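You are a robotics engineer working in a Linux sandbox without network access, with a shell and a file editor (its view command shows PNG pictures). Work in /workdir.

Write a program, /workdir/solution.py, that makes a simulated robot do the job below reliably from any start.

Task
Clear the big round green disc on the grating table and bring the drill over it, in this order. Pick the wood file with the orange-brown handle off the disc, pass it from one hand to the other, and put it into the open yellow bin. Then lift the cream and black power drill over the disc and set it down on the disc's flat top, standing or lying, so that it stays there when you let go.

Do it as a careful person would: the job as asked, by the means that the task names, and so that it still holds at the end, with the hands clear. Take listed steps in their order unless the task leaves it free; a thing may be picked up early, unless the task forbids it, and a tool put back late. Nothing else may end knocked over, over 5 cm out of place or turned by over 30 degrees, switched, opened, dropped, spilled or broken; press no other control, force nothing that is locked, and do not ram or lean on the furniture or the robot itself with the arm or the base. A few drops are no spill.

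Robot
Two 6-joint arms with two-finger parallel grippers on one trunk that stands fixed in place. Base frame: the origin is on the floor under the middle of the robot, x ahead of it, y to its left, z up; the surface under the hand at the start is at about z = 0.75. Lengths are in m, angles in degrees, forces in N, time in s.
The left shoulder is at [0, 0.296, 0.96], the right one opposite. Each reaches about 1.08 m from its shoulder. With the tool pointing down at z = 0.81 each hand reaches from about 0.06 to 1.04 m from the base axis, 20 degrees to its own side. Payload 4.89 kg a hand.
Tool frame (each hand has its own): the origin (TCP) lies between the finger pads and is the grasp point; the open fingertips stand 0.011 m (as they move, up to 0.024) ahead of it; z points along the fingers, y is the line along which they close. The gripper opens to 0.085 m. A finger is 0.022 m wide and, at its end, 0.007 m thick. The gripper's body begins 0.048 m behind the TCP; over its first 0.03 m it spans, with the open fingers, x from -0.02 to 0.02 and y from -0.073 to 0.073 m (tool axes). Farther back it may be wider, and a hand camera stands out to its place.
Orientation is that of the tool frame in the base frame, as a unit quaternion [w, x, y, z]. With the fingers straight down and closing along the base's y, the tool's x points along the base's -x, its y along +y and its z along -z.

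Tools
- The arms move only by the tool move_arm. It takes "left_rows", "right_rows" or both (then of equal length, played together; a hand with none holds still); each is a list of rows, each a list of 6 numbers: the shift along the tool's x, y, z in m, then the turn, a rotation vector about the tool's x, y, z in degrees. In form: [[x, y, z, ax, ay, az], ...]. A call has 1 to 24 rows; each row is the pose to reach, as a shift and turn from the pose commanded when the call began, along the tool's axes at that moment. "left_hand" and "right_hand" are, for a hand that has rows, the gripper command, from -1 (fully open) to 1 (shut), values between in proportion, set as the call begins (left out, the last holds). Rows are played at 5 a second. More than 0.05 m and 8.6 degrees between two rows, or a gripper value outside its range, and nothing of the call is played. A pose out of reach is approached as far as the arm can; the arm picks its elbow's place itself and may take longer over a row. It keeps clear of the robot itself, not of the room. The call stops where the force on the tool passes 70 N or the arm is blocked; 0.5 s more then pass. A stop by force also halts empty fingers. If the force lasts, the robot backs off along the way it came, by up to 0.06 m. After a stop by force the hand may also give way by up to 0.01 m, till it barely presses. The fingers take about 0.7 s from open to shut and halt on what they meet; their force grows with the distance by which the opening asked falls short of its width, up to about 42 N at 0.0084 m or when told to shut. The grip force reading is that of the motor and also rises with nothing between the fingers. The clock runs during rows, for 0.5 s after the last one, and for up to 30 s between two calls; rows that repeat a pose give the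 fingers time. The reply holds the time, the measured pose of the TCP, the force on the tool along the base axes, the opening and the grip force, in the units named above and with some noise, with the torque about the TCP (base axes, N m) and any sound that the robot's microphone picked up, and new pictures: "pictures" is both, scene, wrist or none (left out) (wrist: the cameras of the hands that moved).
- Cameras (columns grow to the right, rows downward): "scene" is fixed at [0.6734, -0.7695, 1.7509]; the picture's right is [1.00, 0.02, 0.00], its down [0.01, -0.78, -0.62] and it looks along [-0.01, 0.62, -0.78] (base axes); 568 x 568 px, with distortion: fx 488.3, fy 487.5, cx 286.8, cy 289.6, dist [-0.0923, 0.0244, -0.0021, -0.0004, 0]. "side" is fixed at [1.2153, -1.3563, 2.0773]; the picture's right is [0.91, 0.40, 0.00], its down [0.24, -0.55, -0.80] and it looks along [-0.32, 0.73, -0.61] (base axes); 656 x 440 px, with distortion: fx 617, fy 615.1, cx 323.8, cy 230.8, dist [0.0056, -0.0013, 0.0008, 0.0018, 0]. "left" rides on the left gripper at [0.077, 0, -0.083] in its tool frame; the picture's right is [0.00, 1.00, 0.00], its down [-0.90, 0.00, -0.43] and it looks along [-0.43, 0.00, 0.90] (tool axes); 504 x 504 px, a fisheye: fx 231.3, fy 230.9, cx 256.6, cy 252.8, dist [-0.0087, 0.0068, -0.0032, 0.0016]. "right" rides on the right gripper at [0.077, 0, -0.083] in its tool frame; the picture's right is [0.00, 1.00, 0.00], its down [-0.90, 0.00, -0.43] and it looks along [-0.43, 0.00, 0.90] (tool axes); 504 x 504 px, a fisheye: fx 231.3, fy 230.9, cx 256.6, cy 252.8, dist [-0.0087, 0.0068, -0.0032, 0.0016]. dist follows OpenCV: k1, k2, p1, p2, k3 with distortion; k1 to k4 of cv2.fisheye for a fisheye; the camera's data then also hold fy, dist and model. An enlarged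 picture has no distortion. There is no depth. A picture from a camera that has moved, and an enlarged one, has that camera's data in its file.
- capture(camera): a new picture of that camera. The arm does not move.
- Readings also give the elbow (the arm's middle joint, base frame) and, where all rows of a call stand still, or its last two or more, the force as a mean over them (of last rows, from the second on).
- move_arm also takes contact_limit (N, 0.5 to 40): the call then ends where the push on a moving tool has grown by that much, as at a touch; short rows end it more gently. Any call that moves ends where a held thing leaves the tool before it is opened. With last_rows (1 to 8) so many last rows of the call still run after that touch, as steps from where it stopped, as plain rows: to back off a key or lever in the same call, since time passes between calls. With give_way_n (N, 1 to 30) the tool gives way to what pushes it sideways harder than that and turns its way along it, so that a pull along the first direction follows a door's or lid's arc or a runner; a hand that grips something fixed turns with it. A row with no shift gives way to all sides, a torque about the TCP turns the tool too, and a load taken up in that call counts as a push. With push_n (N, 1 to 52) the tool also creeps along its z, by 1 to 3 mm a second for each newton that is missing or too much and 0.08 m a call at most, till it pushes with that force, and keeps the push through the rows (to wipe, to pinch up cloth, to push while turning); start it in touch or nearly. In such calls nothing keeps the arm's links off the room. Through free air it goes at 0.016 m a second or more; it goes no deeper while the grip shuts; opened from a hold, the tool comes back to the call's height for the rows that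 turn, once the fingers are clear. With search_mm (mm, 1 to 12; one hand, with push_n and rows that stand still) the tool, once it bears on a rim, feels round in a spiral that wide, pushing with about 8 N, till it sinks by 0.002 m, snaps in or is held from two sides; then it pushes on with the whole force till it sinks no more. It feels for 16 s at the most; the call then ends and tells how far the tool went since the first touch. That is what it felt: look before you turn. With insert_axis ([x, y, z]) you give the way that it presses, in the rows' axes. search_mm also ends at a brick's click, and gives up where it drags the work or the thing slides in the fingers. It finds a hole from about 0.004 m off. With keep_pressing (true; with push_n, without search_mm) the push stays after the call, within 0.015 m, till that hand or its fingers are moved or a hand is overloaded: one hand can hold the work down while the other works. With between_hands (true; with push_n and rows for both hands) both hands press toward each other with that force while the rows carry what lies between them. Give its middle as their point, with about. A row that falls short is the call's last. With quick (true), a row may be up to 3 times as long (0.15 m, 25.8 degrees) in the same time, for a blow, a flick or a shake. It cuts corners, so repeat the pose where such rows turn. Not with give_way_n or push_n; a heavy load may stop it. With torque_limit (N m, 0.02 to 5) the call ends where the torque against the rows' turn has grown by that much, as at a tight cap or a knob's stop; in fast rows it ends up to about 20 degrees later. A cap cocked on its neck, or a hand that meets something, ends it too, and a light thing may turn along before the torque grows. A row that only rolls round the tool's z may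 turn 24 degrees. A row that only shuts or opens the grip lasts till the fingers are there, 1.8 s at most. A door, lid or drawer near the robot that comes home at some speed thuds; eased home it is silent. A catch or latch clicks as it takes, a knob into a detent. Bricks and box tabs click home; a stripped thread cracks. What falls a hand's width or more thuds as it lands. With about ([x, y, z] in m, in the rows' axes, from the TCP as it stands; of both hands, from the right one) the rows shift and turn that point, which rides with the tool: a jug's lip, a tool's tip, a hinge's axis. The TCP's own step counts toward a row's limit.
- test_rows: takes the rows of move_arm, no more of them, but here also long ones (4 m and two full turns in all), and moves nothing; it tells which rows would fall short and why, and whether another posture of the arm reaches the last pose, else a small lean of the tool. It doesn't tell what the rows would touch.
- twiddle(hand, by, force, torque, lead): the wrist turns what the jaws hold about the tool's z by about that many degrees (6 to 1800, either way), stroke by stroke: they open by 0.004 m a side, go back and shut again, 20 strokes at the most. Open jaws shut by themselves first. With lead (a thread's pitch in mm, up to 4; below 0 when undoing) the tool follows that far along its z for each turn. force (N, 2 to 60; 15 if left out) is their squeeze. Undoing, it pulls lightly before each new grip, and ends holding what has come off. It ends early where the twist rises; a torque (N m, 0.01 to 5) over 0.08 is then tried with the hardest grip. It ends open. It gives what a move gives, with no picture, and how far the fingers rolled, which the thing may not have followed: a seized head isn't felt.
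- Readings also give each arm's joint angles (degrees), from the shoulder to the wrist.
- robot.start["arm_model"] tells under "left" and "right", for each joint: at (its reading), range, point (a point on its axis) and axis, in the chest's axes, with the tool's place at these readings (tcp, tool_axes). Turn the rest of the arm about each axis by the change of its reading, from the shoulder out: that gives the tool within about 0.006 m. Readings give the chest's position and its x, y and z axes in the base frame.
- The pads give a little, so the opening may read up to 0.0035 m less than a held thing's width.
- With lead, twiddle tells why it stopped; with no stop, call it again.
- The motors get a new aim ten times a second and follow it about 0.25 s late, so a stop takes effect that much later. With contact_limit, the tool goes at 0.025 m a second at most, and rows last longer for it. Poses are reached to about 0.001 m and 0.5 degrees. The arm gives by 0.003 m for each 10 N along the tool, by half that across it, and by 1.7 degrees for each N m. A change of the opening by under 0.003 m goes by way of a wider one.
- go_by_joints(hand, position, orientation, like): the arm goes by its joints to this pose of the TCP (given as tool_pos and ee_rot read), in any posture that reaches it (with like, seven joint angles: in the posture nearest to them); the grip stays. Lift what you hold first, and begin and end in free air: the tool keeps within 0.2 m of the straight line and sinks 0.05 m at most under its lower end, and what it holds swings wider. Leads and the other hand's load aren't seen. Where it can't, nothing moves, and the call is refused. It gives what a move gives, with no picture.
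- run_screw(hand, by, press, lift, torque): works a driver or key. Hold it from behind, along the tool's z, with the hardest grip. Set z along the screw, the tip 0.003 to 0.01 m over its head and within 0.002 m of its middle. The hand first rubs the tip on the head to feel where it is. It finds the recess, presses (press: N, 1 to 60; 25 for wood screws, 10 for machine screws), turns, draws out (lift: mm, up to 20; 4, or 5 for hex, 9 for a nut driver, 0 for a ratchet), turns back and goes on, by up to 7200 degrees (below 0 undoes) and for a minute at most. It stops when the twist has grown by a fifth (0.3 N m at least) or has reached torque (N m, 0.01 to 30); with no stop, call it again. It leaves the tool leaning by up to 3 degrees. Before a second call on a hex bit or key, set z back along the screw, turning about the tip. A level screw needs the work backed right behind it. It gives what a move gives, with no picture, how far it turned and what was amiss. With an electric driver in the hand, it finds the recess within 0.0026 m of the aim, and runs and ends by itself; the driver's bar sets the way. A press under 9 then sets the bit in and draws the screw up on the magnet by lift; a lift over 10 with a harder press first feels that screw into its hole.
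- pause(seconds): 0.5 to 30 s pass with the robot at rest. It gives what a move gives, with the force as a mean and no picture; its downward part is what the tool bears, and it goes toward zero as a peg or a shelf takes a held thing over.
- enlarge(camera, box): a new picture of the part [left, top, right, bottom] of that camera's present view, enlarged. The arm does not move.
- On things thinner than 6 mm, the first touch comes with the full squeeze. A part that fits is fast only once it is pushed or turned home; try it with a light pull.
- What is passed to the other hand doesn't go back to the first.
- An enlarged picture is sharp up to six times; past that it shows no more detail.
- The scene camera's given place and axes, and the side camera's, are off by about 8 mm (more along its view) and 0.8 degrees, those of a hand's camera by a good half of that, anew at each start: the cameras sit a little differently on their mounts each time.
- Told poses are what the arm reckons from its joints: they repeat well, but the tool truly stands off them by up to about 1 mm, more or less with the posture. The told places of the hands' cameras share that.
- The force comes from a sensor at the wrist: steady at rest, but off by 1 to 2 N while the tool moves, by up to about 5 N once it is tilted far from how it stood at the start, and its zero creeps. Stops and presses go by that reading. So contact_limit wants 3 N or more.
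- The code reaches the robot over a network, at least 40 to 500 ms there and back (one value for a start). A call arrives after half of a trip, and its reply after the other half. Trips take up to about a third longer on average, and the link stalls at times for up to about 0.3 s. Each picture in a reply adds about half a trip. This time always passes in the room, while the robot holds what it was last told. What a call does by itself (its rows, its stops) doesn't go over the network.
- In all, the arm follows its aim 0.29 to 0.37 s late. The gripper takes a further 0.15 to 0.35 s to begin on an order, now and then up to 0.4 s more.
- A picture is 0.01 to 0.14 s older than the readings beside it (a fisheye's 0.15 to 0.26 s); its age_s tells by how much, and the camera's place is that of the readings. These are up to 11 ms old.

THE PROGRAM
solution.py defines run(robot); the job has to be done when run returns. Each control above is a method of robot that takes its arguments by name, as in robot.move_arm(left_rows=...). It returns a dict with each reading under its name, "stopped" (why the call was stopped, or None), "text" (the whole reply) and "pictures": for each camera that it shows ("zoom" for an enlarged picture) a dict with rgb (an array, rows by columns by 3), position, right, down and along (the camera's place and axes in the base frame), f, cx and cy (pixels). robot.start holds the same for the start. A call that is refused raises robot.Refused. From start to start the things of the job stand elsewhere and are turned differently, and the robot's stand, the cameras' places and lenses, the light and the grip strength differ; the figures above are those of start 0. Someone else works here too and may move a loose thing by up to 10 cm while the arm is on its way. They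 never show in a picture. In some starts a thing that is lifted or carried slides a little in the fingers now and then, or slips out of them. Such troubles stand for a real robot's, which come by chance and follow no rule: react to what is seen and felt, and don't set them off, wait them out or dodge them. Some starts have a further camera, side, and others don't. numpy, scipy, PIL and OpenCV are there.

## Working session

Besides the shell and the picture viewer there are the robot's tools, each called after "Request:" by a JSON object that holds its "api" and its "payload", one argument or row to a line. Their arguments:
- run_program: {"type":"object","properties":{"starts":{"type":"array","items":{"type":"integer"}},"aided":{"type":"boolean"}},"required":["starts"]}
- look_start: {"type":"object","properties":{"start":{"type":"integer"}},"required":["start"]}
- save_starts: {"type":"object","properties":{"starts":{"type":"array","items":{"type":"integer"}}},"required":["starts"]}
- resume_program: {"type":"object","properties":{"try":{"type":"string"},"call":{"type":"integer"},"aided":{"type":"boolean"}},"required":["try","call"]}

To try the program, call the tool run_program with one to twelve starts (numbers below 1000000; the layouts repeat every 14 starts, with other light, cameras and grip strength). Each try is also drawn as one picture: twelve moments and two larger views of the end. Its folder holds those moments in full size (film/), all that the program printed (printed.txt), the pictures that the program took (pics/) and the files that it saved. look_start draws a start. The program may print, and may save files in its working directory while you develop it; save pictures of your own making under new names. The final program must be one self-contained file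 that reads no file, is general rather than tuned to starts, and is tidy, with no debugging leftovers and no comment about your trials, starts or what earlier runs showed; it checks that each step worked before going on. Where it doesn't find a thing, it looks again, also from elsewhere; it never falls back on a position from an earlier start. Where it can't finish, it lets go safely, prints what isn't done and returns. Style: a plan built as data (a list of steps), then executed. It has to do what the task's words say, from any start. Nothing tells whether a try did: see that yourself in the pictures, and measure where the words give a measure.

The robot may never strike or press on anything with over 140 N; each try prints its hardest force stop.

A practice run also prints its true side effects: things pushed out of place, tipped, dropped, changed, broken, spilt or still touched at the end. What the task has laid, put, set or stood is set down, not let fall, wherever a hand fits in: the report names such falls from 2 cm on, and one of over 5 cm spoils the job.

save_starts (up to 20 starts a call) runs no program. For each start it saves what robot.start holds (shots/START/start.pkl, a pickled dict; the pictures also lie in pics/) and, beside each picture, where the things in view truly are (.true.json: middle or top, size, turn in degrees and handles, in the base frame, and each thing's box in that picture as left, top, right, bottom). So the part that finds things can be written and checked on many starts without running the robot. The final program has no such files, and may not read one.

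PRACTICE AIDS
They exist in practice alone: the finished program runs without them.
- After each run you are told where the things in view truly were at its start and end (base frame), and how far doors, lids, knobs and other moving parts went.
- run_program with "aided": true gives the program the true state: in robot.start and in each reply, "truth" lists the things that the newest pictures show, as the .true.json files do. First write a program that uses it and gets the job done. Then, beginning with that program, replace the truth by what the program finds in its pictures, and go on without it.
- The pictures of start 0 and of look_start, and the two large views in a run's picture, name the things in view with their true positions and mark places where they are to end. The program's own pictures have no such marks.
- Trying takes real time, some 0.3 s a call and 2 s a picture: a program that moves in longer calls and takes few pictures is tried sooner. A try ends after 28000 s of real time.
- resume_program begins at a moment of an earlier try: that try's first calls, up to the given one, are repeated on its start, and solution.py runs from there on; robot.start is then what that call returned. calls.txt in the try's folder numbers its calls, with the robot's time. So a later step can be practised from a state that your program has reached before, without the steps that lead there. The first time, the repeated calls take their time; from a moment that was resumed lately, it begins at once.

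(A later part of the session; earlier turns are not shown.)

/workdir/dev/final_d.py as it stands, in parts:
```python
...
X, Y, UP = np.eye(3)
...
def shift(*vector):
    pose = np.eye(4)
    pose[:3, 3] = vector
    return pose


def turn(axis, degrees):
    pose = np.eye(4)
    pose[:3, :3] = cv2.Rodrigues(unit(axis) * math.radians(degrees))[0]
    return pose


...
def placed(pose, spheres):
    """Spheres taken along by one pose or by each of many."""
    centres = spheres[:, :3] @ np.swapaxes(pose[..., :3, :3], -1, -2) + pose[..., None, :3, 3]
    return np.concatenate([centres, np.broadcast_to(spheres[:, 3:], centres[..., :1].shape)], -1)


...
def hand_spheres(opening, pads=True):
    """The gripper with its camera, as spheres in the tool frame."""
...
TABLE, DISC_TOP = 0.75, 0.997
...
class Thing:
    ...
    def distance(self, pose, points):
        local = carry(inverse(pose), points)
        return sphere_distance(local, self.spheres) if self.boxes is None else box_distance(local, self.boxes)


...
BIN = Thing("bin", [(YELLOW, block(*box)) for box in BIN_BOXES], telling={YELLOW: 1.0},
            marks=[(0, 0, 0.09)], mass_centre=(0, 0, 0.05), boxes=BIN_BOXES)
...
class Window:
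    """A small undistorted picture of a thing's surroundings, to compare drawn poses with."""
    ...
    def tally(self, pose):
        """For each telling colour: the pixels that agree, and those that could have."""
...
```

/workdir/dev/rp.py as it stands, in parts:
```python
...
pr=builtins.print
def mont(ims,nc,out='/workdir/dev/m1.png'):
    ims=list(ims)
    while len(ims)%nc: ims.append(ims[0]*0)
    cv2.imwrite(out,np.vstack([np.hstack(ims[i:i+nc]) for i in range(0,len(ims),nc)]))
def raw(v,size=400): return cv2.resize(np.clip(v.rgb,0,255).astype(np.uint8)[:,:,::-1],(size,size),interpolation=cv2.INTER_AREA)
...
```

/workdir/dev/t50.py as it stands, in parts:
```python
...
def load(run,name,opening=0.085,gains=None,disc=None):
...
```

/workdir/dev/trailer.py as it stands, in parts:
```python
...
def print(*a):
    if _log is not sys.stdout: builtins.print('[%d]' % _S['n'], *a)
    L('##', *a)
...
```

Request:
{"api": "run_program", "payload": {
  "starts": [241,242,243,244,245,246,247,248,249,250,251,252]
}}

```text
start 241: the program ran to its end; ended at 273 s after 108 calls; force stops 0; side effects: none; picture: runs/035_start241/film.png
truly, at the start (base frame, m): wood file middle [0.625, -0.285, 1.012], turned 75.0 degrees; parts bin middle [0.845, 0.272, 0.812], turned 111.0 degrees; power drill middle [0.888, 0.058, 0.888], turned 180.0 degrees; green disc top top [0.714, -0.406, 0.997], turned 0.0 degrees
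truly, at the end (base frame, m): wood file middle [0.839, 0.273, 0.766], turned -132.0 degrees; parts bin middle [0.845, 0.272, 0.812], turned 111.0 degrees; power drill middle [0.73, -0.429, 1.136], turned 135.0 degrees; green disc top top [0.714, -0.406, 0.997], turned 0.0 degrees; drill chuck middle [0.642, -0.34, 1.195], turned to -0.0 degrees (shut 0.0, open 360.0); drill torque collar middle [0.668, -0.367, 1.195], turned to 240.0 degrees (shut 0.0, open 240.0); drill speed switch middle [0.718, -0.417, 1.229], slid to 0.0 (shut 0.0, open 0.012); drill trigger middle [0.707, -0.406, 1.145], slid to -0.0 (shut 0.0, open 0.009); drill direction switch middle [0.719, -0.425, 1.163], slid to 0.005 (shut -0.005, open 0.005); battery release button middle [0.675, -0.374, 1.034], turned to -0.0 degrees (shut 0.0, open 12.0); drill battery middle [0.717, -0.416, 1.023], turned 135.0 degrees
truly, parts that move: drill chuck turns from 0 (shut) to 360 (open) degrees: 0 at the start, 0 to 0 on the way, -0 at the end; drill torque collar turns from 0 (shut) to 240 (open) degrees: 240 at the start, 240 to 240 on the way, 240 at the end; drill speed switch slides from 0 (shut) to 12 (open) mm: 0 at the start, 0 to 0 on the way, 0 at the end; drill trigger slides from 0 (shut) to 9 (open) mm: -0 at the start, -0 to -0 on the way, -0 at the end; drill direction switch slides from -5 (shut) to 5 (open) mm: 5 at the start, 5 to 5 on the way, 5 at the end; battery release button turns from 0 (shut) to 12 (open) degrees: -0 at the start, -0 to -0 on the way, -0 at the end
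Done: the file is in the bin and the drill is on the disc.

start 242: the program ran to its end; ended at 255 s after 105 calls; force stops 0; side effects: none; picture: runs/035_start242/film.png
truly, at the start (base frame, m): wood file middle [0.638, -0.351, 1.012], turned 172.0 degrees; parts bin middle [0.564, 0.249, 0.812], turned -175.0 degrees; power drill middle [0.888, 0.058, 0.888], turned 180.0 degrees; green disc top top [0.714, -0.406, 0.997], turned 0.0 degrees
truly, at the end (base frame, m): wood file middle [0.561, 0.247, 0.767], turned -111.0 degrees; parts bin middle [0.564, 0.249, 0.812], turned -175.0 degrees; power drill middle [0.726, -0.42, 1.136], turned 135.0 degrees; green disc top top [0.714, -0.406, 0.997], turned 0.0 degrees; drill chuck middle [0.638, -0.332, 1.195], turned to -0.0 degrees (shut 0.0, open 360.0); drill torque collar middle [0.665, -0.358, 1.195], turned to 240.0 degrees (shut 0.0, open 240.0); drill speed switch middle [0.715, -0.408, 1.229], slid to 0.0 (shut 0.0, open 0.012); drill direction switch middle [0.716, -0.416, 1.163], slid to 0.005 (shut -0.005, open 0.005); drill trigger middle [0.704, -0.397, 1.145], slid to -0.0 (shut 0.0, open 0.009); battery release button middle [0.671, -0.365, 1.034], turned to -0.0 degrees (shut 0.0, open 12.0); drill battery middle [0.714, -0.407, 1.023], turned 135.0 degrees
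truly, parts that move: drill chuck turns from 0 (shut) to 360 (open) degrees: 0 at the start, 0 to 0 on the way, -0 at the end; drill torque collar turns from 0 (shut) to 240 (open) degrees: 240 at the start, 240 to 240 on the way, 240 at the end; drill speed switch slides from 0 (shut) to 12 (open) mm: 0 at the start, 0 to 0 on the way, 0 at the end; drill trigger slides from 0 (shut) to 9 (open) mm: -0 at the start, -0 to -0 on the way, -0 at the end; drill direction switch slides from -5 (shut) to 5 (open) mm: 5 at the start, 5 to 5 on the way, 5 at the end; battery release button turns from 0 (shut) to 12 (open) degrees: -0 at the start, -0 to -0 on the way, -0 at the end
Done: the file is in the bin and the drill is on the disc.

start 243: the program ran to its end; ended at 291 s after 126 calls; force stops 0; side effects: none; picture: runs/035_start243/film.png
truly, at the start (base frame, m): wood file middle [0.701, -0.372, 1.012], turned 141.0 degrees; parts bin middle [0.738, 0.128, 0.812], turned -16.0 degrees; power drill middle [0.938, 0.108, 0.888], turned 180.0 degrees; green disc top top [0.764, -0.356, 0.997], turned 0.0 degrees
truly, at the end (base frame, m): wood file middle [0.744, 0.125, 0.767], turned 41.0 degrees; parts bin middle [0.738, 0.128, 0.812], turned -16.0 degrees; power drill middle [0.784, -0.36, 1.136], turned 150.0 degrees; green disc top top [0.764, -0.356, 0.997], turned 0.0 degrees; drill chuck middle [0.676, -0.297, 1.195], turned to 0.0 degrees (shut 0.0, open 360.0); drill torque collar middle [0.708, -0.316, 1.195], turned to 240.0 degrees (shut 0.0, open 240.0); drill speed switch middle [0.77, -0.352, 1.229], slid to 0.0 (shut 0.0, open 0.012); drill trigger middle [0.756, -0.344, 1.145], slid to -0.0 (shut 0.0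, open 0.009); drill direction switch middle [0.772, -0.359, 1.163], slid to 0.005 (shut -0.005, open 0.005); battery release button middle [0.716, -0.321, 1.034], turned to -0.0 degrees (shut 0.0, open 12.0); drill battery middle [0.768, -0.351, 1.023], turned 150.0 degrees
truly, parts that move: drill chuck turns from 0 (shut) to 360 (open) degrees: 0 at the start, 0 to 0 on the way, 0 at the end; drill torque collar turns from 0 (shut) to 240 (open) degrees: 240 at the start, 240 to 240 on the way, 240 at the end; drill speed switch slides from 0 (shut) to 12 (open) mm: 0 at the start, 0 to 0 on the way, 0 at the end; drill trigger slides from 0 (shut) to 9 (open) mm: -0 at the start, -0 to -0 on the way, -0 at the end; drill direction switch slides from -5 (shut) to 5 (open) mm: 5 at the start, 5 to 5 on the way, 5 at the end; battery release button turns from 0 (shut) to 12 (open) degrees: -0 at the start, -0 to -0 on the way, -0 at the end
Done: the file is in the bin and the drill is on the disc.

start 244: the program ran to its end; ended at 235 s after 96 calls; force stops 0; side effects: none; picture: runs/035_start244/film.png
truly, at the start (base frame, m): wood file middle [0.814, -0.579, 1.012], turned -97.0 degrees; parts bin middle [0.744, 0.23, 0.812], turned 159.0 degrees; power drill middle [0.938, 0.008, 0.888], turned 180.0 degrees; green disc top top [0.764, -0.456, 0.997], turned 0.0 degrees
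truly, at the end (base frame, m): wood file middle [0.741, 0.229, 0.767], turned -84.0 degrees; parts bin middle [0.744, 0.23, 0.812], turned 159.0 degrees; power drill middle [0.79, -0.471, 1.136], turned 135.0 degrees; green disc top top [0.764, -0.456, 0.997], turned 0.0 degrees; drill chuck middle [0.702, -0.383, 1.195], turned to -0.0 degrees (shut 0.0, open 360.0); drill torque collar middle [0.728, -0.41, 1.195], turned to 240.0 degrees (shut 0.0, open 240.0); drill speed switch middle [0.779, -0.46, 1.229], slid to 0.0 (shut 0.0, open 0.012); drill trigger middle [0.768, -0.449, 1.145], slid to -0.0 (shut 0.0, open 0.009); battery release button middle [0.735, -0.416, 1.034], turned to -0.0 degrees (shut 0.0, open 12.0); drill battery middle [0.777, -0.458, 1.023], turned 135.0 degrees
truly, parts that move: drill chuck turns from 0 (shut) to 360 (open) degrees: 0 at the start, 0 to 0 on the way, -0 at the end; drill torque collar turns from 0 (shut) to 240 (open) degrees: 240 at the start, 240 to 240 on the way, 240 at the end; drill speed switch slides from 0 (shut) to 12 (open) mm: 0 at the start, 0 to 0 on the way, 0 at the end; drill trigger slides from 0 (shut) to 9 (open) mm: -0 at the start, -0 to -0 on the way, -0 at the end; drill direction switch slides from -5 (shut) to 5 (open) mm: 5 at the start, 5 to 5 on the way, 5 at the end; battery release button turns from 0 (shut) to 12 (open) degrees: -0 at the start, -0 to -0 on the way, -0 at the end
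Done: the file is in the bin and the drill is on the disc.

start 245: the program ran to its end; ended at 216 s after 101 calls; force stops 0; side effects: none; picture: runs/035_start245/film.png
truly, at the start (base frame, m): wood file middle [0.85, -0.334, 1.012], turned 83.0 degrees; parts bin middle [0.69, 0.39, 0.812], turned -120.0 degrees; power drill middle [0.938, 0.108, 0.888], turned 180.0 degrees; green disc top top [0.764, -0.356, 0.997], turned 0.0 degrees
truly, at the end (base frame, m): wood file middle [0.693, 0.389, 0.767], turned -3.0 degrees; parts bin middle [0.69, 0.39, 0.812], turned -120.0 degrees; power drill middle [0.78, -0.366, 1.136], turned 150.0 degrees; green disc top top [0.764, -0.356, 0.997], turned 0.0 degrees; drill chuck middle [0.673, -0.303, 1.195], turned to -0.0 degrees (shut 0.0, open 360.0); drill torque collar middle [0.705, -0.322, 1.195], turned to 240.0 degrees (shut 0.0, open 240.0); drill speed switch middle [0.766, -0.358, 1.229], slid to 0.0 (shut 0.0, open 0.012); drill trigger middle [0.753, -0.35, 1.145], slid to -0.0 (shut 0.0, open 0.009); drill direction switch middle [0.769, -0.365, 1.163], slid to 0.005 (shut -0.005, open 0.005); battery release button middle [0.713, -0.327, 1.034], turned to -0.0 degrees (shut 0.0, open 12.0); drill battery middle [0.765, -0.357, 1.023], turned 150.0 degrees
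truly, parts that move: drill chuck turns from 0 (shut) to 360 (open) degrees: 0 at the start, 0 to 0 on the way, -0 at the end; drill torque collar turns from 0 (shut) to 240 (open) degrees: 240 at the start, 240 to 240 on the way, 240 at the end; drill speed switch slides from 0 (shut) to 12 (open) mm: 0 at the start, 0 to 0 on the way, 0 at the end; drill trigger slides from 0 (shut) to 9 (open) mm: -0 at the start, -0 to -0 on the way, -0 at the end; drill direction switch slides from -5 (shut) to 5 (open) mm: 5 at the start, 5 to 5 on the way, 5 at the end; battery release button turns from 0 (shut) to 12 (open) degrees: -0 at the start, -0 to -0 on the way, -0 at the end
Done: the file is in the bin and the drill is on the disc.

start 246: the program ran to its end; ended at 412 s after 154 calls; force stops 0; side effects: none; picture: runs/035_start246/film.png
truly, at the start (base frame, m): wood file middle [0.836, -0.489, 1.012], turned -159.0 degrees; parts bin middle [0.805, 0.214, 0.812], turned 120.0 degrees; power drill middle [0.938, 0.008, 0.888], turned 180.0 degrees; green disc top top [0.764, -0.456, 0.997], turned 0.0 degrees
truly, at the end (base frame, m): wood file middle [0.803, 0.215, 0.767], turned -122.0 degrees; parts bin middle [0.805, 0.214, 0.812], turned 120.0 degrees; power drill middle [0.767, -0.48, 1.136], turned 135.0 degrees; green disc top top [0.764, -0.456, 0.997], turned 0.0 degrees; drill chuck middle [0.679, -0.392, 1.195], turned to 0.0 degrees (shut 0.0, open 360.0); drill torque collar middle [0.706, -0.419, 1.195], turned to 240.0 degrees (shut 0.0, open 240.0); drill speed switch middle [0.756, -0.469, 1.229], slid to 0.0 (shut 0.0, open 0.012); drill trigger middle [0.745, -0.458, 1.145], slid to -0.0 (shut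 0.0, open 0.009); drill direction switch middle [0.757, -0.477, 1.163], slid to 0.005 (shut -0.005, open 0.005); battery release button middle [0.712, -0.425, 1.034], turned to -0.0 degrees (shut 0.0, open 12.0); drill battery middle [0.754, -0.468, 1.023], turned 135.0 degrees
truly, parts that move: drill chuck turns from 0 (shut) to 360 (open) degrees: 0 at the start, 0 to 0 on the way, 0 at the end; drill torque collar turns from 0 (shut) to 240 (open) degrees: 240 at the start, 240 to 240 on the way, 240 at the end; drill speed switch slides from 0 (shut) to 12 (open) mm: 0 at the start, 0 to 0 on the way, 0 at the end; drill trigger slides from 0 (shut) to 9 (open) mm: -0 at the start, -0 to -0 on the way, -0 at the end; drill direction switch slides from -5 (shut) to 5 (open) mm: 5 at the start, 5 to 5 on the way, 5 at the end; battery release button turns from 0 (shut) to 12 (open) degrees: -0 at the start, -0 to -0 on the way, -0 at the end
Setback in 'pick up the file': the right hand missed the file
Setback in 'pick up the file': the file slipped out of the right hand
Setback in 'pass the file': the file slipped out of the right hand
Done: the file is in the bin and the drill is on the disc.

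start 247: the program ran to its end; ended at 257 s after 120 calls; force stops 0; side effects: none; picture: runs/035_start247/film.png
truly, at the start (base frame, m): wood file middle [0.799, -0.48, 1.012], turned -3.0 degrees; parts bin middle [0.569, 0.338, 0.812], turned -86.0 degrees; power drill middle [0.888, 0.058, 0.888], turned 180.0 degrees; green disc top top [0.714, -0.406, 0.997], turned 0.0 degrees; round green disc middle [0.715, -0.406, 0.888], turned 0.0 degrees
truly, at the end (base frame, m): wood file middle [0.571, 0.338, 0.769], turned 34.0 degrees; parts bin middle [0.57, 0.337, 0.812], turned -86.0 degrees; power drill middle [0.729, -0.42, 1.136], turned 135.0 degrees; green disc top top [0.714, -0.406, 0.997], turned 0.0 degrees; drill chuck middle [0.641, -0.331, 1.195], turned to 0.0 degrees (shut 0.0, open 360.0); drill torque collar middle [0.668, -0.358, 1.195], turned to 240.0 degrees (shut 0.0, open 240.0); drill speed switch middle [0.718, -0.408, 1.229], slid to 0.0 (shut 0.0, open 0.012); drill direction switch middle [0.718, -0.416, 1.163], slid to 0.005 (shut -0.005, open 0.005); drill trigger middle [0.707, -0.397, 1.145], slid to -0.0 (shut 0.0, open 0.009); battery release button middle [0.674, -0.365, 1.034], turned to -0.0 degrees (shut 0.0, open 12.0); drill battery middle [0.716, -0.407, 1.023], turned 135.0 degrees
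truly, parts that move: drill chuck turns from 0 (shut) to 360 (open) degrees: 0 at the start, 0 to 0 on the way, 0 at the end; drill torque collar turns from 0 (shut) to 240 (open) degrees: 240 at the start, 240 to 240 on the way, 240 at the end; drill speed switch slides from 0 (shut) to 12 (open) mm: 0 at the start, 0 to 0 on the way, 0 at the end; drill trigger slides from 0 (shut) to 9 (open) mm: -0 at the start, -0 to -0 on the way, -0 at the end; drill direction switch slides from -5 (shut) to 5 (open) mm: 5 at the start, 5 to 5 on the way, 5 at the end; battery release button turns from 0 (shut) to 12 (open) degrees: -0 at the start, -0 to -0 on the way, -0 at the end
Setback in 'put the file into the bin': the file slipped out of the left hand
Done: the file is in the bin and the drill is on the disc.

start 248: the program ran to its end; ended at 260 s after 101 calls; force stops 0; side effects: none; picture: runs/035_start248/film.png
truly, at the start (base frame, m): wood file middle [0.614, -0.538, 1.011], turned -156.0 degrees; parts bin middle [0.519, 0.191, 0.812], turned -133.0 degrees; power drill middle [0.888, 0.058, 0.888], turned 180.0 degrees; green disc top top [0.714, -0.406, 0.997], turned 0.0 degrees
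truly, at the end (base frame, m): wood file middle [0.521, 0.188, 0.767], turned -70.0 degrees; parts bin middle [0.519, 0.191, 0.812], turned -133.0 degrees; power drill middle [0.726, -0.434, 1.136], turned 135.0 degrees; green disc top top [0.714, -0.406, 0.997], turned 0.0 degrees; drill chuck middle [0.638, -0.345, 1.195], turned to 0.0 degrees (shut 0.0, open 360.0); drill torque collar middle [0.665, -0.372, 1.195], turned to 240.0 degrees (shut 0.0, open 240.0); drill speed switch middle [0.715, -0.422, 1.229], slid to 0.0 (shut 0.0, open 0.012); drill trigger middle [0.704, -0.411, 1.145], slid to -0.0 (shut 0.0, open 0.009); drill direction switch middle [0.716, -0.43, 1.163], slid to 0.005 (shut -0.005, open 0.005); battery release button middle [0.671, -0.379, 1.034], turned to -0.0 degrees (shut 0.0, open 12.0); drill battery middle [0.713, -0.421, 1.023], turned 135.0 degrees
truly, parts that move: drill chuck turns from 0 (shut) to 360 (open) degrees: 0 at the start, 0 to 0 on the way, 0 at the end; drill torque collar turns from 0 (shut) to 240 (open) degrees: 240 at the start, 240 to 240 on the way, 240 at the end; drill speed switch slides from 0 (shut) to 12 (open) mm: 0 at the start, 0 to 0 on the way, 0 at the end; drill trigger slides from 0 (shut) to 9 (open) mm: -0 at the start, -0 to -0 on the way, -0 at the end; drill direction switch slides from -5 (shut) to 5 (open) mm: 5 at the start, 5 to 5 on the way, 5 at the end; battery release button turns from 0 (shut) to 12 (open) degrees: -0 at the start, -0 to -0 on the way, -0 at the end
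Done: the file is in the bin and the drill is on the disc.

start 249: the program ran to its end; ended at 235 s after 104 calls; force stops 0; side effects: none; picture: runs/035_start249/film.png
truly, at the start (base frame, m): wood file middle [0.742, -0.276, 1.012], turned -137.0 degrees; parts bin middle [0.649, 0.353, 0.812], turned 105.0 degrees; power drill middle [0.888, 0.058, 0.888], turned 180.0 degrees; green disc top top [0.714, -0.406, 0.997], turned 0.0 degrees
truly, at the end (base frame, m): wood file middle [0.647, 0.354, 0.767], turned -139.0 degrees; parts bin middle [0.649, 0.353, 0.812], turned 105.0 degrees; power drill middle [0.725, -0.412, 1.136], turned 137.0 degrees; green disc top top [0.714, -0.406, 0.997], turned 0.0 degrees; drill chuck middle [0.633, -0.327, 1.195], turned to -0.0 degrees (shut 0.0, open 360.0); drill torque collar middle [0.661, -0.353, 1.195], turned to 240.0 degrees (shut 0.0, open 240.0); drill speed switch middle [0.714, -0.401, 1.229], slid to 0.0 (shut 0.0, open 0.012); drill trigger middle [0.702, -0.39, 1.145], slid to -0.0 (shut 0.0, open 0.009); drill direction switch middle [0.715, -0.409, 1.163], slid to 0.005 (shut -0.005, open 0.005); battery release button middle [0.668, -0.359, 1.034], turned to -0.0 degrees (shut 0.0, open 12.0); drill battery middle [0.712, -0.399, 1.023], turned 137.0 degrees
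truly, parts that move: drill chuck turns from 0 (shut) to 360 (open) degrees: 0 at the start, 0 to 0 on the way, -0 at the end; drill torque collar turns from 0 (shut) to 240 (open) degrees: 240 at the start, 240 to 240 on the way, 240 at the end; drill speed switch slides from 0 (shut) to 12 (open) mm: 0 at the start, 0 to 0 on the way, 0 at the end; drill trigger slides from 0 (shut) to 9 (open) mm: -0 at the start, -0 to -0 on the way, -0 at the end; battery release button turns from 0 (shut) to 12 (open) degrees: -0 at the start, -0 to -0 on the way, -0 at the end; drill direction switch slides from -5 (shut) to 5 (open) mm: 5 at the start, 5 to 5 on the way, 5 at the end
Done: the file is in the bin and the drill is on the disc.

start 250: the program ran to its end; ended at 258 s after 102 calls; force stops 0; side effects: none; picture: runs/035_start250/film.png
truly, at the start (base frame, m): wood file middle [0.657, -0.297, 1.012], turned 97.0 degrees; parts bin middle [0.652, 0.221, 0.812], turned -43.0 degrees; power drill middle [0.888, 0.058, 0.888], turned 180.0 degrees; green disc top top [0.714, -0.406, 0.997], turned 0.0 degrees
truly, at the end (base frame, m): wood file middle [0.654, 0.226, 0.767], turned 74.0 degrees; parts bin middle [0.652, 0.221, 0.812], turned -43.0 degrees; power drill middle [0.723, -0.425, 1.136], turned 135.0 degrees; green disc top top [0.714, -0.406, 0.997], turned 0.0 degrees; drill chuck middle [0.634, -0.337, 1.195], turned to 0.0 degrees (shut 0.0, open 360.0); drill torque collar middle [0.661, -0.364, 1.195], turned to 240.0 degrees (shut 0.0, open 240.0); drill speed switch middle [0.711, -0.414, 1.229], slid to 0.0 (shut 0.0, open 0.012); drill direction switch middle [0.712, -0.422, 1.163], slid to 0.005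 (shut -0.005, open 0.005); drill trigger middle [0.7, -0.403, 1.145], slid to -0.0 (shut 0.0, open 0.009); battery release button middle [0.667, -0.37, 1.034], turned to -0.0 degrees (shut 0.0, open 12.0); drill battery middle [0.71, -0.412, 1.023], turned 135.0 degrees
truly, parts that move: drill chuck turns from 0 (shut) to 360 (open) degrees: 0 at the start, 0 to 0 on the way, 0 at the end; drill torque collar turns from 0 (shut) to 240 (open) degrees: 240 at the start, 240 to 240 on the way, 240 at the end; drill speed switch slides from 0 (shut) to 12 (open) mm: 0 at the start, 0 to 0 on the way, 0 at the end; drill trigger slides from 0 (shut) to 9 (open) mm: -0 at the start, -0 to -0 on the way, -0 at the end; drill direction switch slides from -5 (shut) to 5 (open) mm: 5 at the start, 5 to 5 on the way, 5 at the end; battery release button turns from 0 (shut) to 12 (open) degrees: -0 at the start, -0 to -0 on the way, -0 at the end
Done: the file is in the bin and the drill is on the disc.

start 251: the program ran to its end; ended at 249 s after 106 calls; force stops 0; side effects: none; picture: runs/035_start251/film.png
truly, at the start (base frame, m): wood file middle [0.758, -0.288, 1.012], turned 175.0 degrees; parts bin middle [0.795, 0.375, 0.812], turned 63.0 degrees; power drill middle [0.888, 0.158, 0.888], turned 180.0 degrees; green disc top top [0.714, -0.306, 0.997], turned 0.0 degrees
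truly, at the end (base frame, m): wood file middle [0.794, 0.379, 0.767], turned 127.0 degrees; parts bin middle [0.795, 0.375, 0.812], turned 63.0 degrees; power drill middle [0.742, -0.305, 1.136], turned 150.0 degrees; green disc top top [0.714, -0.306, 0.997], turned 0.0 degrees; drill chuck middle [0.635, -0.242, 1.195], turned to -0.0 degrees (shut 0.0, open 360.0); drill torque collar middle [0.667, -0.261, 1.195], turned to 240.0 degrees (shut 0.0, open 240.0); drill speed switch middle [0.729, -0.297, 1.229], slid to 0.0 (shut 0.0, open 0.012); drill trigger middle [0.715, -0.289, 1.145], slid to -0.0 (shut 0.0, open 0.009); battery release button middle [0.675, -0.266, 1.034], turned to -0.0 degrees (shut 0.0, open 12.0); drill battery middle [0.727, -0.296, 1.023], turned 150.0 degrees
truly, parts that move: drill chuck turns from 0 (shut) to 360 (open) degrees: 0 at the start, 0 to 0 on the way, -0 at the end; drill torque collar turns from 0 (shut) to 240 (open) degrees: 240 at the start, 240 to 240 on the way, 240 at the end; drill speed switch slides from 0 (shut) to 12 (open) mm: 0 at the start, 0 to 0 on the way, 0 at the end; drill trigger slides from 0 (shut) to 9 (open) mm: -0 at the start, -0 to -0 on the way, -0 at the end; battery release button turns from 0 (shut) to 12 (open) degrees: -0 at the start, -0 to -0 on the way, -0 at the end; drill direction switch slides from -5 (shut) to 5 (open) mm: 5 at the start, 5 to 5 on the way, 5 at the end
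Done: the file is in the bin and the drill is on the disc.

start 252: the program ran to its end; ended at 358 s after 163 calls; force stops 0; side effects: none; picture: runs/035_start252/film.png
truly, at the start (base frame, m): wood file middle [0.855, -0.33, 1.012], turned 89.0 degrees; parts bin middle [0.598, 0.239, 0.812], turned -24.0 degrees; power drill middle [0.888, 0.058, 0.888], turned 180.0 degrees; green disc top top [0.714, -0.406, 0.997], turned 0.0 degrees; round green disc middle [0.715, -0.406, 0.888], turned 0.0 degrees
truly, at the end (base frame, m): wood file middle [0.523, 0.223, 0.766], turned 38.0 degrees; parts bin middle [0.522, 0.219, 0.812], turned -25.0 degrees; power drill middle [0.722, -0.423, 1.136], turned 135.0 degrees; green disc top top [0.714, -0.406, 0.997], turned 0.0 degrees; drill chuck middle [0.634, -0.334, 1.195], turned to -0.0 degrees (shut 0.0, open 360.0); drill torque collar middle [0.661, -0.361, 1.195], turned to 240.0 degrees (shut 0.0, open 240.0); drill speed switch middle [0.711, -0.411, 1.229], slid to 0.0 (shut 0.0, open 0.012); drill direction switch middle [0.711, -0.419, 1.163], slid to 0.005 (shut -0.005, open 0.005); drill trigger middle [0.7, -0.4, 1.145], slid to -0.0 (shut 0.0, open 0.009); battery release button middle [0.667, -0.368, 1.034], turned to -0.0 degrees (shut 0.0, open 12.0); drill battery middle [0.709, -0.41, 1.023], turned 135.0 degrees
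truly, parts that move: drill chuck turns from 0 (shut) to 360 (open) degrees: 0 at the start, 0 to 0 on the way, -0 at the end; drill torque collar turns from 0 (shut) to 240 (open) degrees: 240 at the start, 240 to 240 on the way, 240 at the end; drill speed switch slides from 0 (shut) to 12 (open) mm: 0 at the start, 0 to 0 on the way, 0 at the end; drill trigger slides from 0 (shut) to 9 (open) mm: -0 at the start, -0 to -0 on the way, -0 at the end; drill direction switch slides from -5 (shut) to 5 (open) mm: 5 at the start, 5 to 5 on the way, 5 at the end; battery release button turns from 0 (shut) to 12 (open) degrees: -0 at the start, -0 to -0 on the way, -0 at the end
Setback in 'put the file into the bin': the file slipped out of the left hand
Setback in 'pick up the file': the left hand missed the file
Setback in 'put the file into the bin': there is no way to bring the file into the bin
Setback in 'put the file into the bin': the bin is not where it was
Done: the file is in the bin and the drill is on the disc.
```

View /workdir/runs/035_start252/film.png

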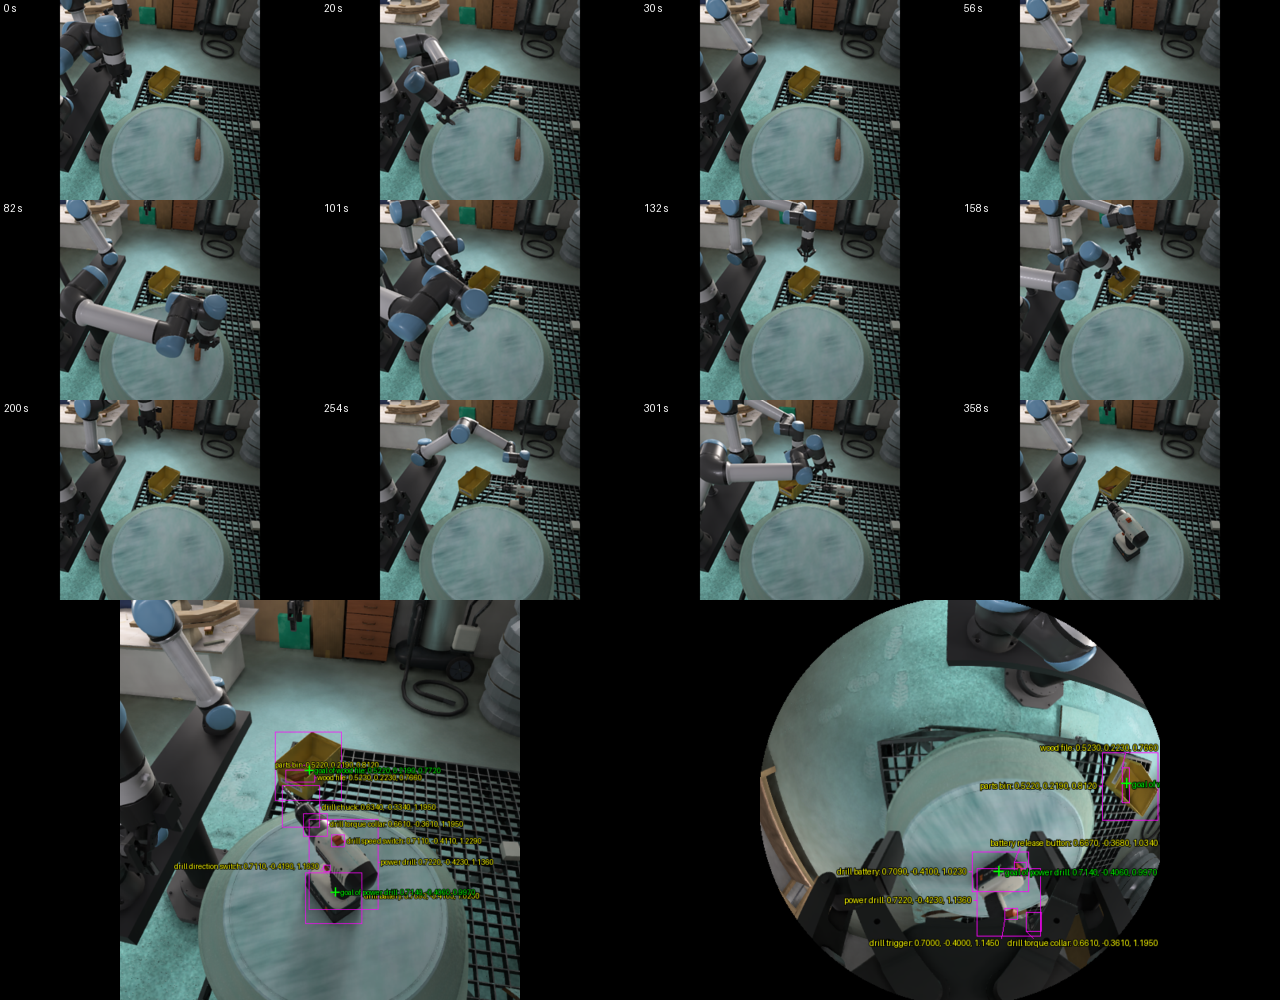

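```bash
cd /workdir; python3 - <<'E'
import cv2,numpy as np,glob
ims=[]
for s in range(241,253):
    f=sorted(glob.glob('runs/035_start%d/film/*.png'%s))[-1]; im=cv2.imread(f); h,w=im.shape[:2]
    im=cv2.resize(im,(375,375)); cv2.putText(im,str(s),(5,20),0,0.7,(0,255,255),2); ims.append(im)
cv2.imwrite('dev/m2.png',np.vstack([np.hstack(ims[i:i+4]) for i in range(0,12,4)]))
E
ls runs/035_start252/pics | grep png | tr '\n' ' '
```

```text
000_left.png 000_right.png 000_scene.png 000_side.png 001_scene.png 002_side.png 004_right.png 007_right.png 009_right.png 013_left.png 016_left.png 020_scene.png 021_side.png 022_scene.png 023_side.png 024_right.png 025_left.png 028_left.png 029_scene.png 030_side.png 031_right.png 032_left.png 035_left.png 039_right.png 040_scene.png 041_side.png 042_right.png 043_left.png 046_right.png 047_zoom.png 050_right.png 054_right.png 057_right.png 065_right.png 066_left.png 075_left.png 076_right.png 088_left.png 089_scene.png 090_side.png 091_right.png 092_left.png 094_left.png 095_zoom.png 098_right.png 102_left.png 106_left.png 109_left.png 118_left.png 119_zoom.png 121_left.png 124_left.png 127_left.png 130_left.png 134_left.png 140_left.png 142_left.png 144_left.png 148_left.png 151_left.png 153_left.png 156_right.png 158_left.png 160_left.png 163_left.png 168_left.png 169_left.png 173_right.png 175_right.png 177_right.png 186_left.png 187_right.png 192_right.png 
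```

View /workdir/dev/m2.png

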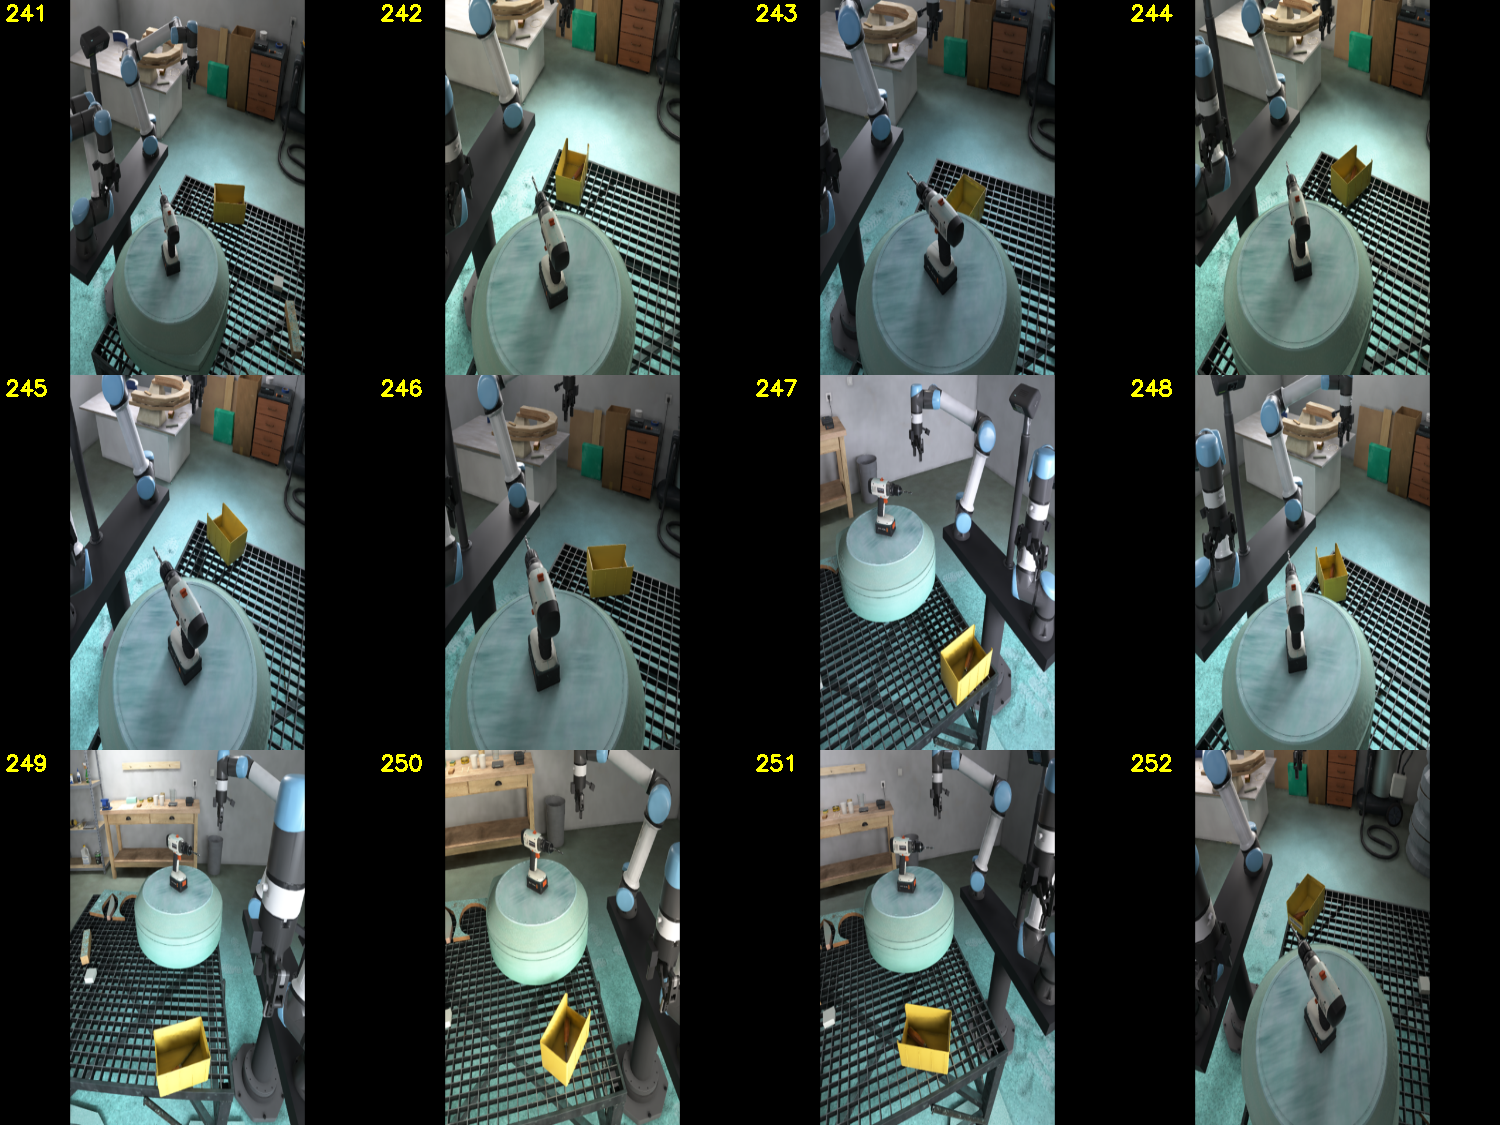

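```bash
cd /workdir; python3 - <<'E'
import cv2,numpy as np,json
ims=[]
for n in ['094_left','109_left','134_left','140_left','144_left','151_left','153_left','156_right','158_left','160_left','163_left','169_left']:
    im=cv2.resize(cv2.imread('runs/035_start252/pics/%s.png'%n),(375,375)); cv2.putText(im,n,(5,20),0,0.6,(0,255,255),2); ims.append(im)
    print(n,json.load(open('runs/035_start252/pics/%s.json'%n))['position'])
cv2.imwrite('dev/m2.png',np.vstack([np.hstack(ims[i:i+4]) for i in range(0,12,4)]))
E
sed -n 112,142p runs/035_start252/calls.txt | tr '\n' ';'
```

```text
094_left [0.5805, 0.2303, 1.1557]
109_left [0.6584, 0.0897, 0.872]
134_left [0.7156, 0.129, 0.932]
140_left [0.9081, 0.2723, 0.97]
144_left [0.8771, 0.247, 0.8875]
151_left [0.8771, 0.2459, 0.9174]
153_left [0.5324, 0.2058, 1.1679]
156_right [0.611, -0.0162, 1.1302]
158_left [0.4529, 0.1991, 1.1684]
160_left [0.4554, 0.1875, 1.0582]
163_left [0.4748, 0.1936, 0.8728]
169_left [0.476, 0.1995, 1.0722]
112 240.8 s move_arm;113 243.5 s move_arm;114 243.6 s capture;115 247.4 s move_arm;116 247.5 s capture;117 250.9 s move_arm;118 251.1 s capture;119 253.5 s move_arm;120 255.0 s move_arm;121 255.2 s capture;122 257.8 s move_arm;123 259.9 s move_arm;124 260.0 s capture;125 264.9 s move_arm;126 265.0 s capture;127 270.3 s move_arm;128 270.4 s capture;129 273.2 s move_arm;130 273.3 s capture;131 276.0 s move_arm;132 276.1 s capture;133 285.2 s move_arm;134 285.3 s capture;135 287.7 s move_arm;136 290.2 s move_arm;137 293.1 s move_arm;138 296.0 s move_arm;139 296.1 s capture;140 296.4 s capture;141 300.9 s move_arm;142 304.6 s move_arm;
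```

View /workdir/dev/m2.png

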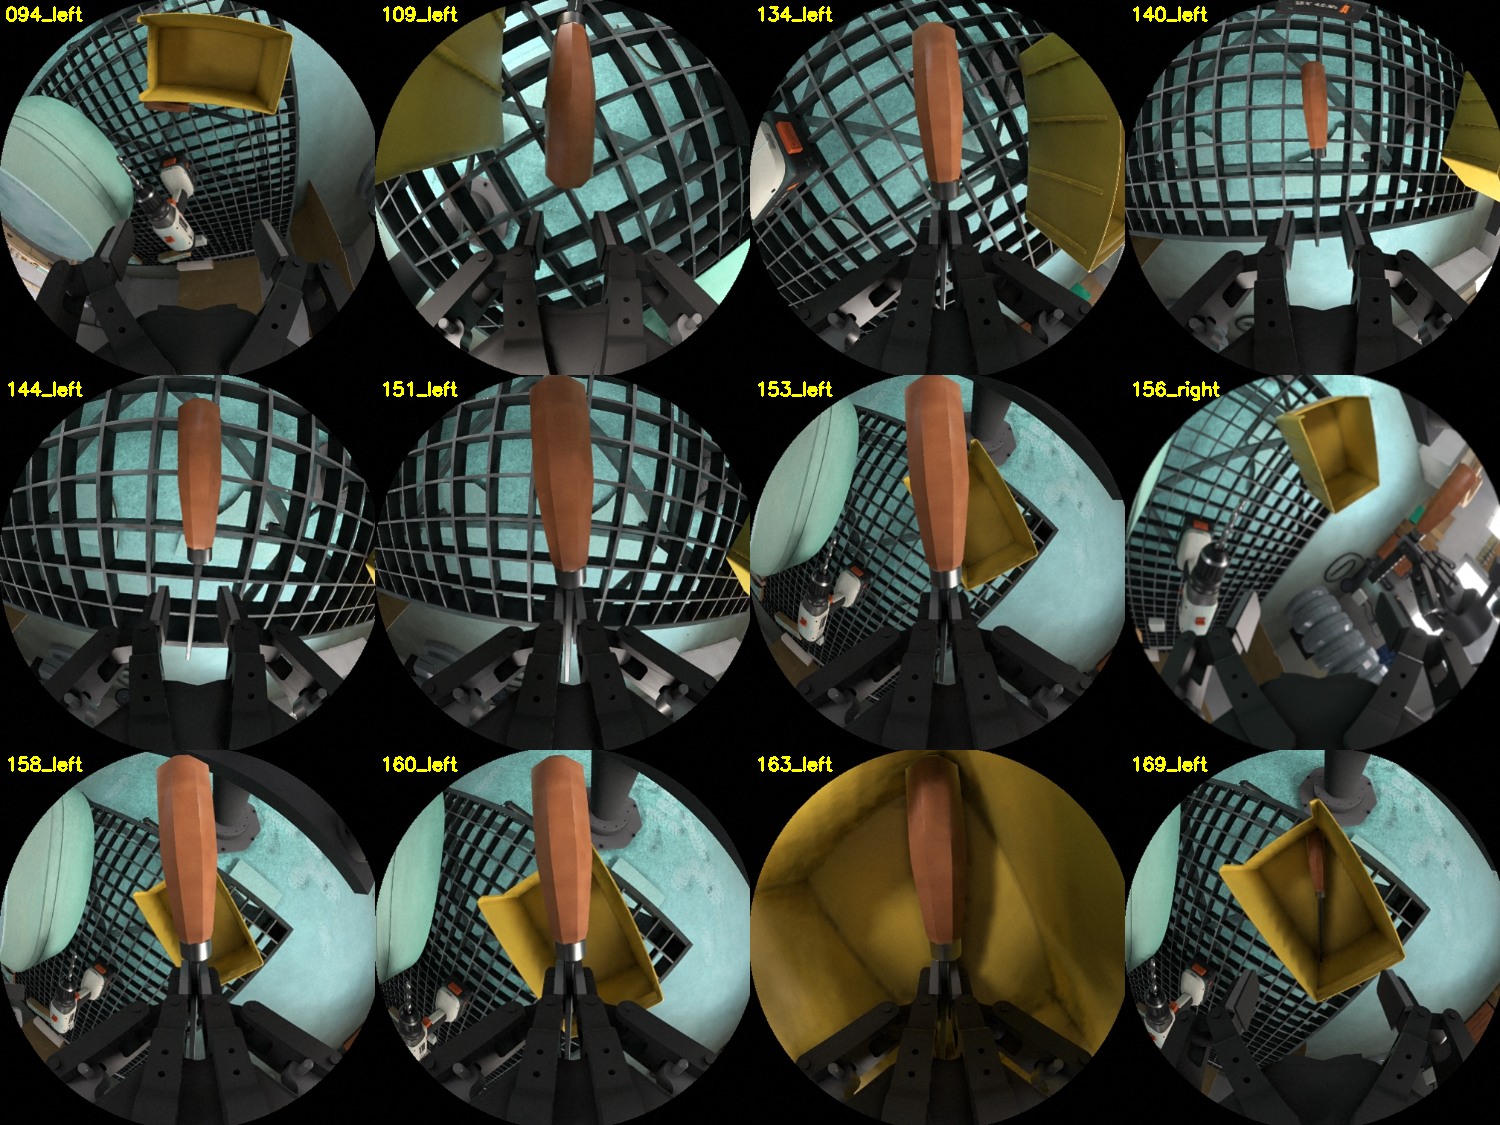

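```bash
cd /workdir; cat > dev/t54.py <<'E'
exec(open('/workdir/dev/t50.py').read().split("if __name__")[0])
A=shift(0.598,0.239,TABLE)@turn(UP,-24); B=shift(0.522,0.219,TABLE)@turn(UP,-25)
for n in ['094_left','109_left','118_left','121_left','130_left','134_left','140_left','142_left','144_left','148_left','151_left','153_left','156_right']:
    v=load('035_start252',n); out=[]
    for p in (A,B):
        w=Window(v,BIN,p,0.02,200); t=w.tally(p)[0]; out.append('%.2f'%(t[0]/(t[1]+1)))
    pr(n,'old/new',out,'tcp',v.tool[:3,3].round(2))
E
python3 dev/t54.py
```

```text
094_left old/new ['0.94', '0.60'] tcp [0.67 0.19 1.1 ]
109_left old/new ['0.74', '0.40'] tcp [0.63 0.04 0.78]
118_left old/new ['0.91', '0.51'] tcp [0.59 0.01 1.1 ]
121_left old/new ['0.93', '0.61'] tcp [0.72 0.25 1.1 ]
130_left old/new ['0.52', '0.89'] tcp [0.72 0.19 0.78]
134_left old/new ['0.62', '0.93'] tcp [0.73 0.19 0.84]
140_left old/new ['0.48', '0.95'] tcp [0.89 0.34 0.88]
142_left old/new ['0.29', '0.88'] tcp [0.87 0.32 0.87]
144_left old/new ['0.07', '0.59'] tcp [0.87 0.32 0.8 ]
148_left old/new ['0.01', '0.00'] tcp [0.87 0.32 0.78]
151_left old/new ['0.21', '0.84'] tcp [0.87 0.32 0.83]
153_left old/new ['0.24', '0.60'] tcp [0.59 0.23 1.07]
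156_right old/new ['0.45', '0.88'] tcp [0.67 0.07 1.1 ]
```

```bash
cd /workdir; cat > dev/t54.py <<'E'
exec(open('/workdir/dev/t50.py').read().split("if __name__")[0])
A=shift(0.598,0.239,TABLE)@turn(UP,-24); B=shift(0.522,0.219,TABLE)@turn(UP,-25); ims=[]
for n in ['121_left','124_left','127_left','130_left']:
    v=load('035_start252',n); out=[]
    for p in (A,B):
        w=Window(v,BIN,p,0.02,200); t=w.tally(p)[0]; out.append('%.2f'%(t[0]/(t[1]+1)))
    s=placed(v.tool,hand_spheres(0.036))
    pr(n,'old/new',out,'tcp',P(v.tool),'clear of old bin',(BIN.distance(A,s[:,:3])-s[:,3]).min().round(3),'new',(BIN.distance(B,s[:,:3])-s[:,3]).min().round(3))
    ims.append(raw(v,375))
mont(ims,4)
E
python3 dev/t54.py
```

```text
121_left old/new ['0.93', '0.61'] tcp [0.7188, 0.248, 1.096] [-166.0, 14.3, 165.8] clear of old bin 0.193 new 0.21
124_left old/new ['0.60', '0.93'] tcp [0.7388, 0.1863, 0.8589] [169.5, -10.3, -120.1] clear of old bin 0.036 new 0.093
127_left old/new ['0.55', '0.90'] tcp [0.724, 0.1876, 0.8008] [169.8, -10.0, -118.1] clear of old bin 0.01 new 0.069
130_left old/new ['0.52', '0.89'] tcp [0.7188, 0.1876, 0.7801] [169.8, -10.0, -118.2] clear of old bin 0.003 new 0.063
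```

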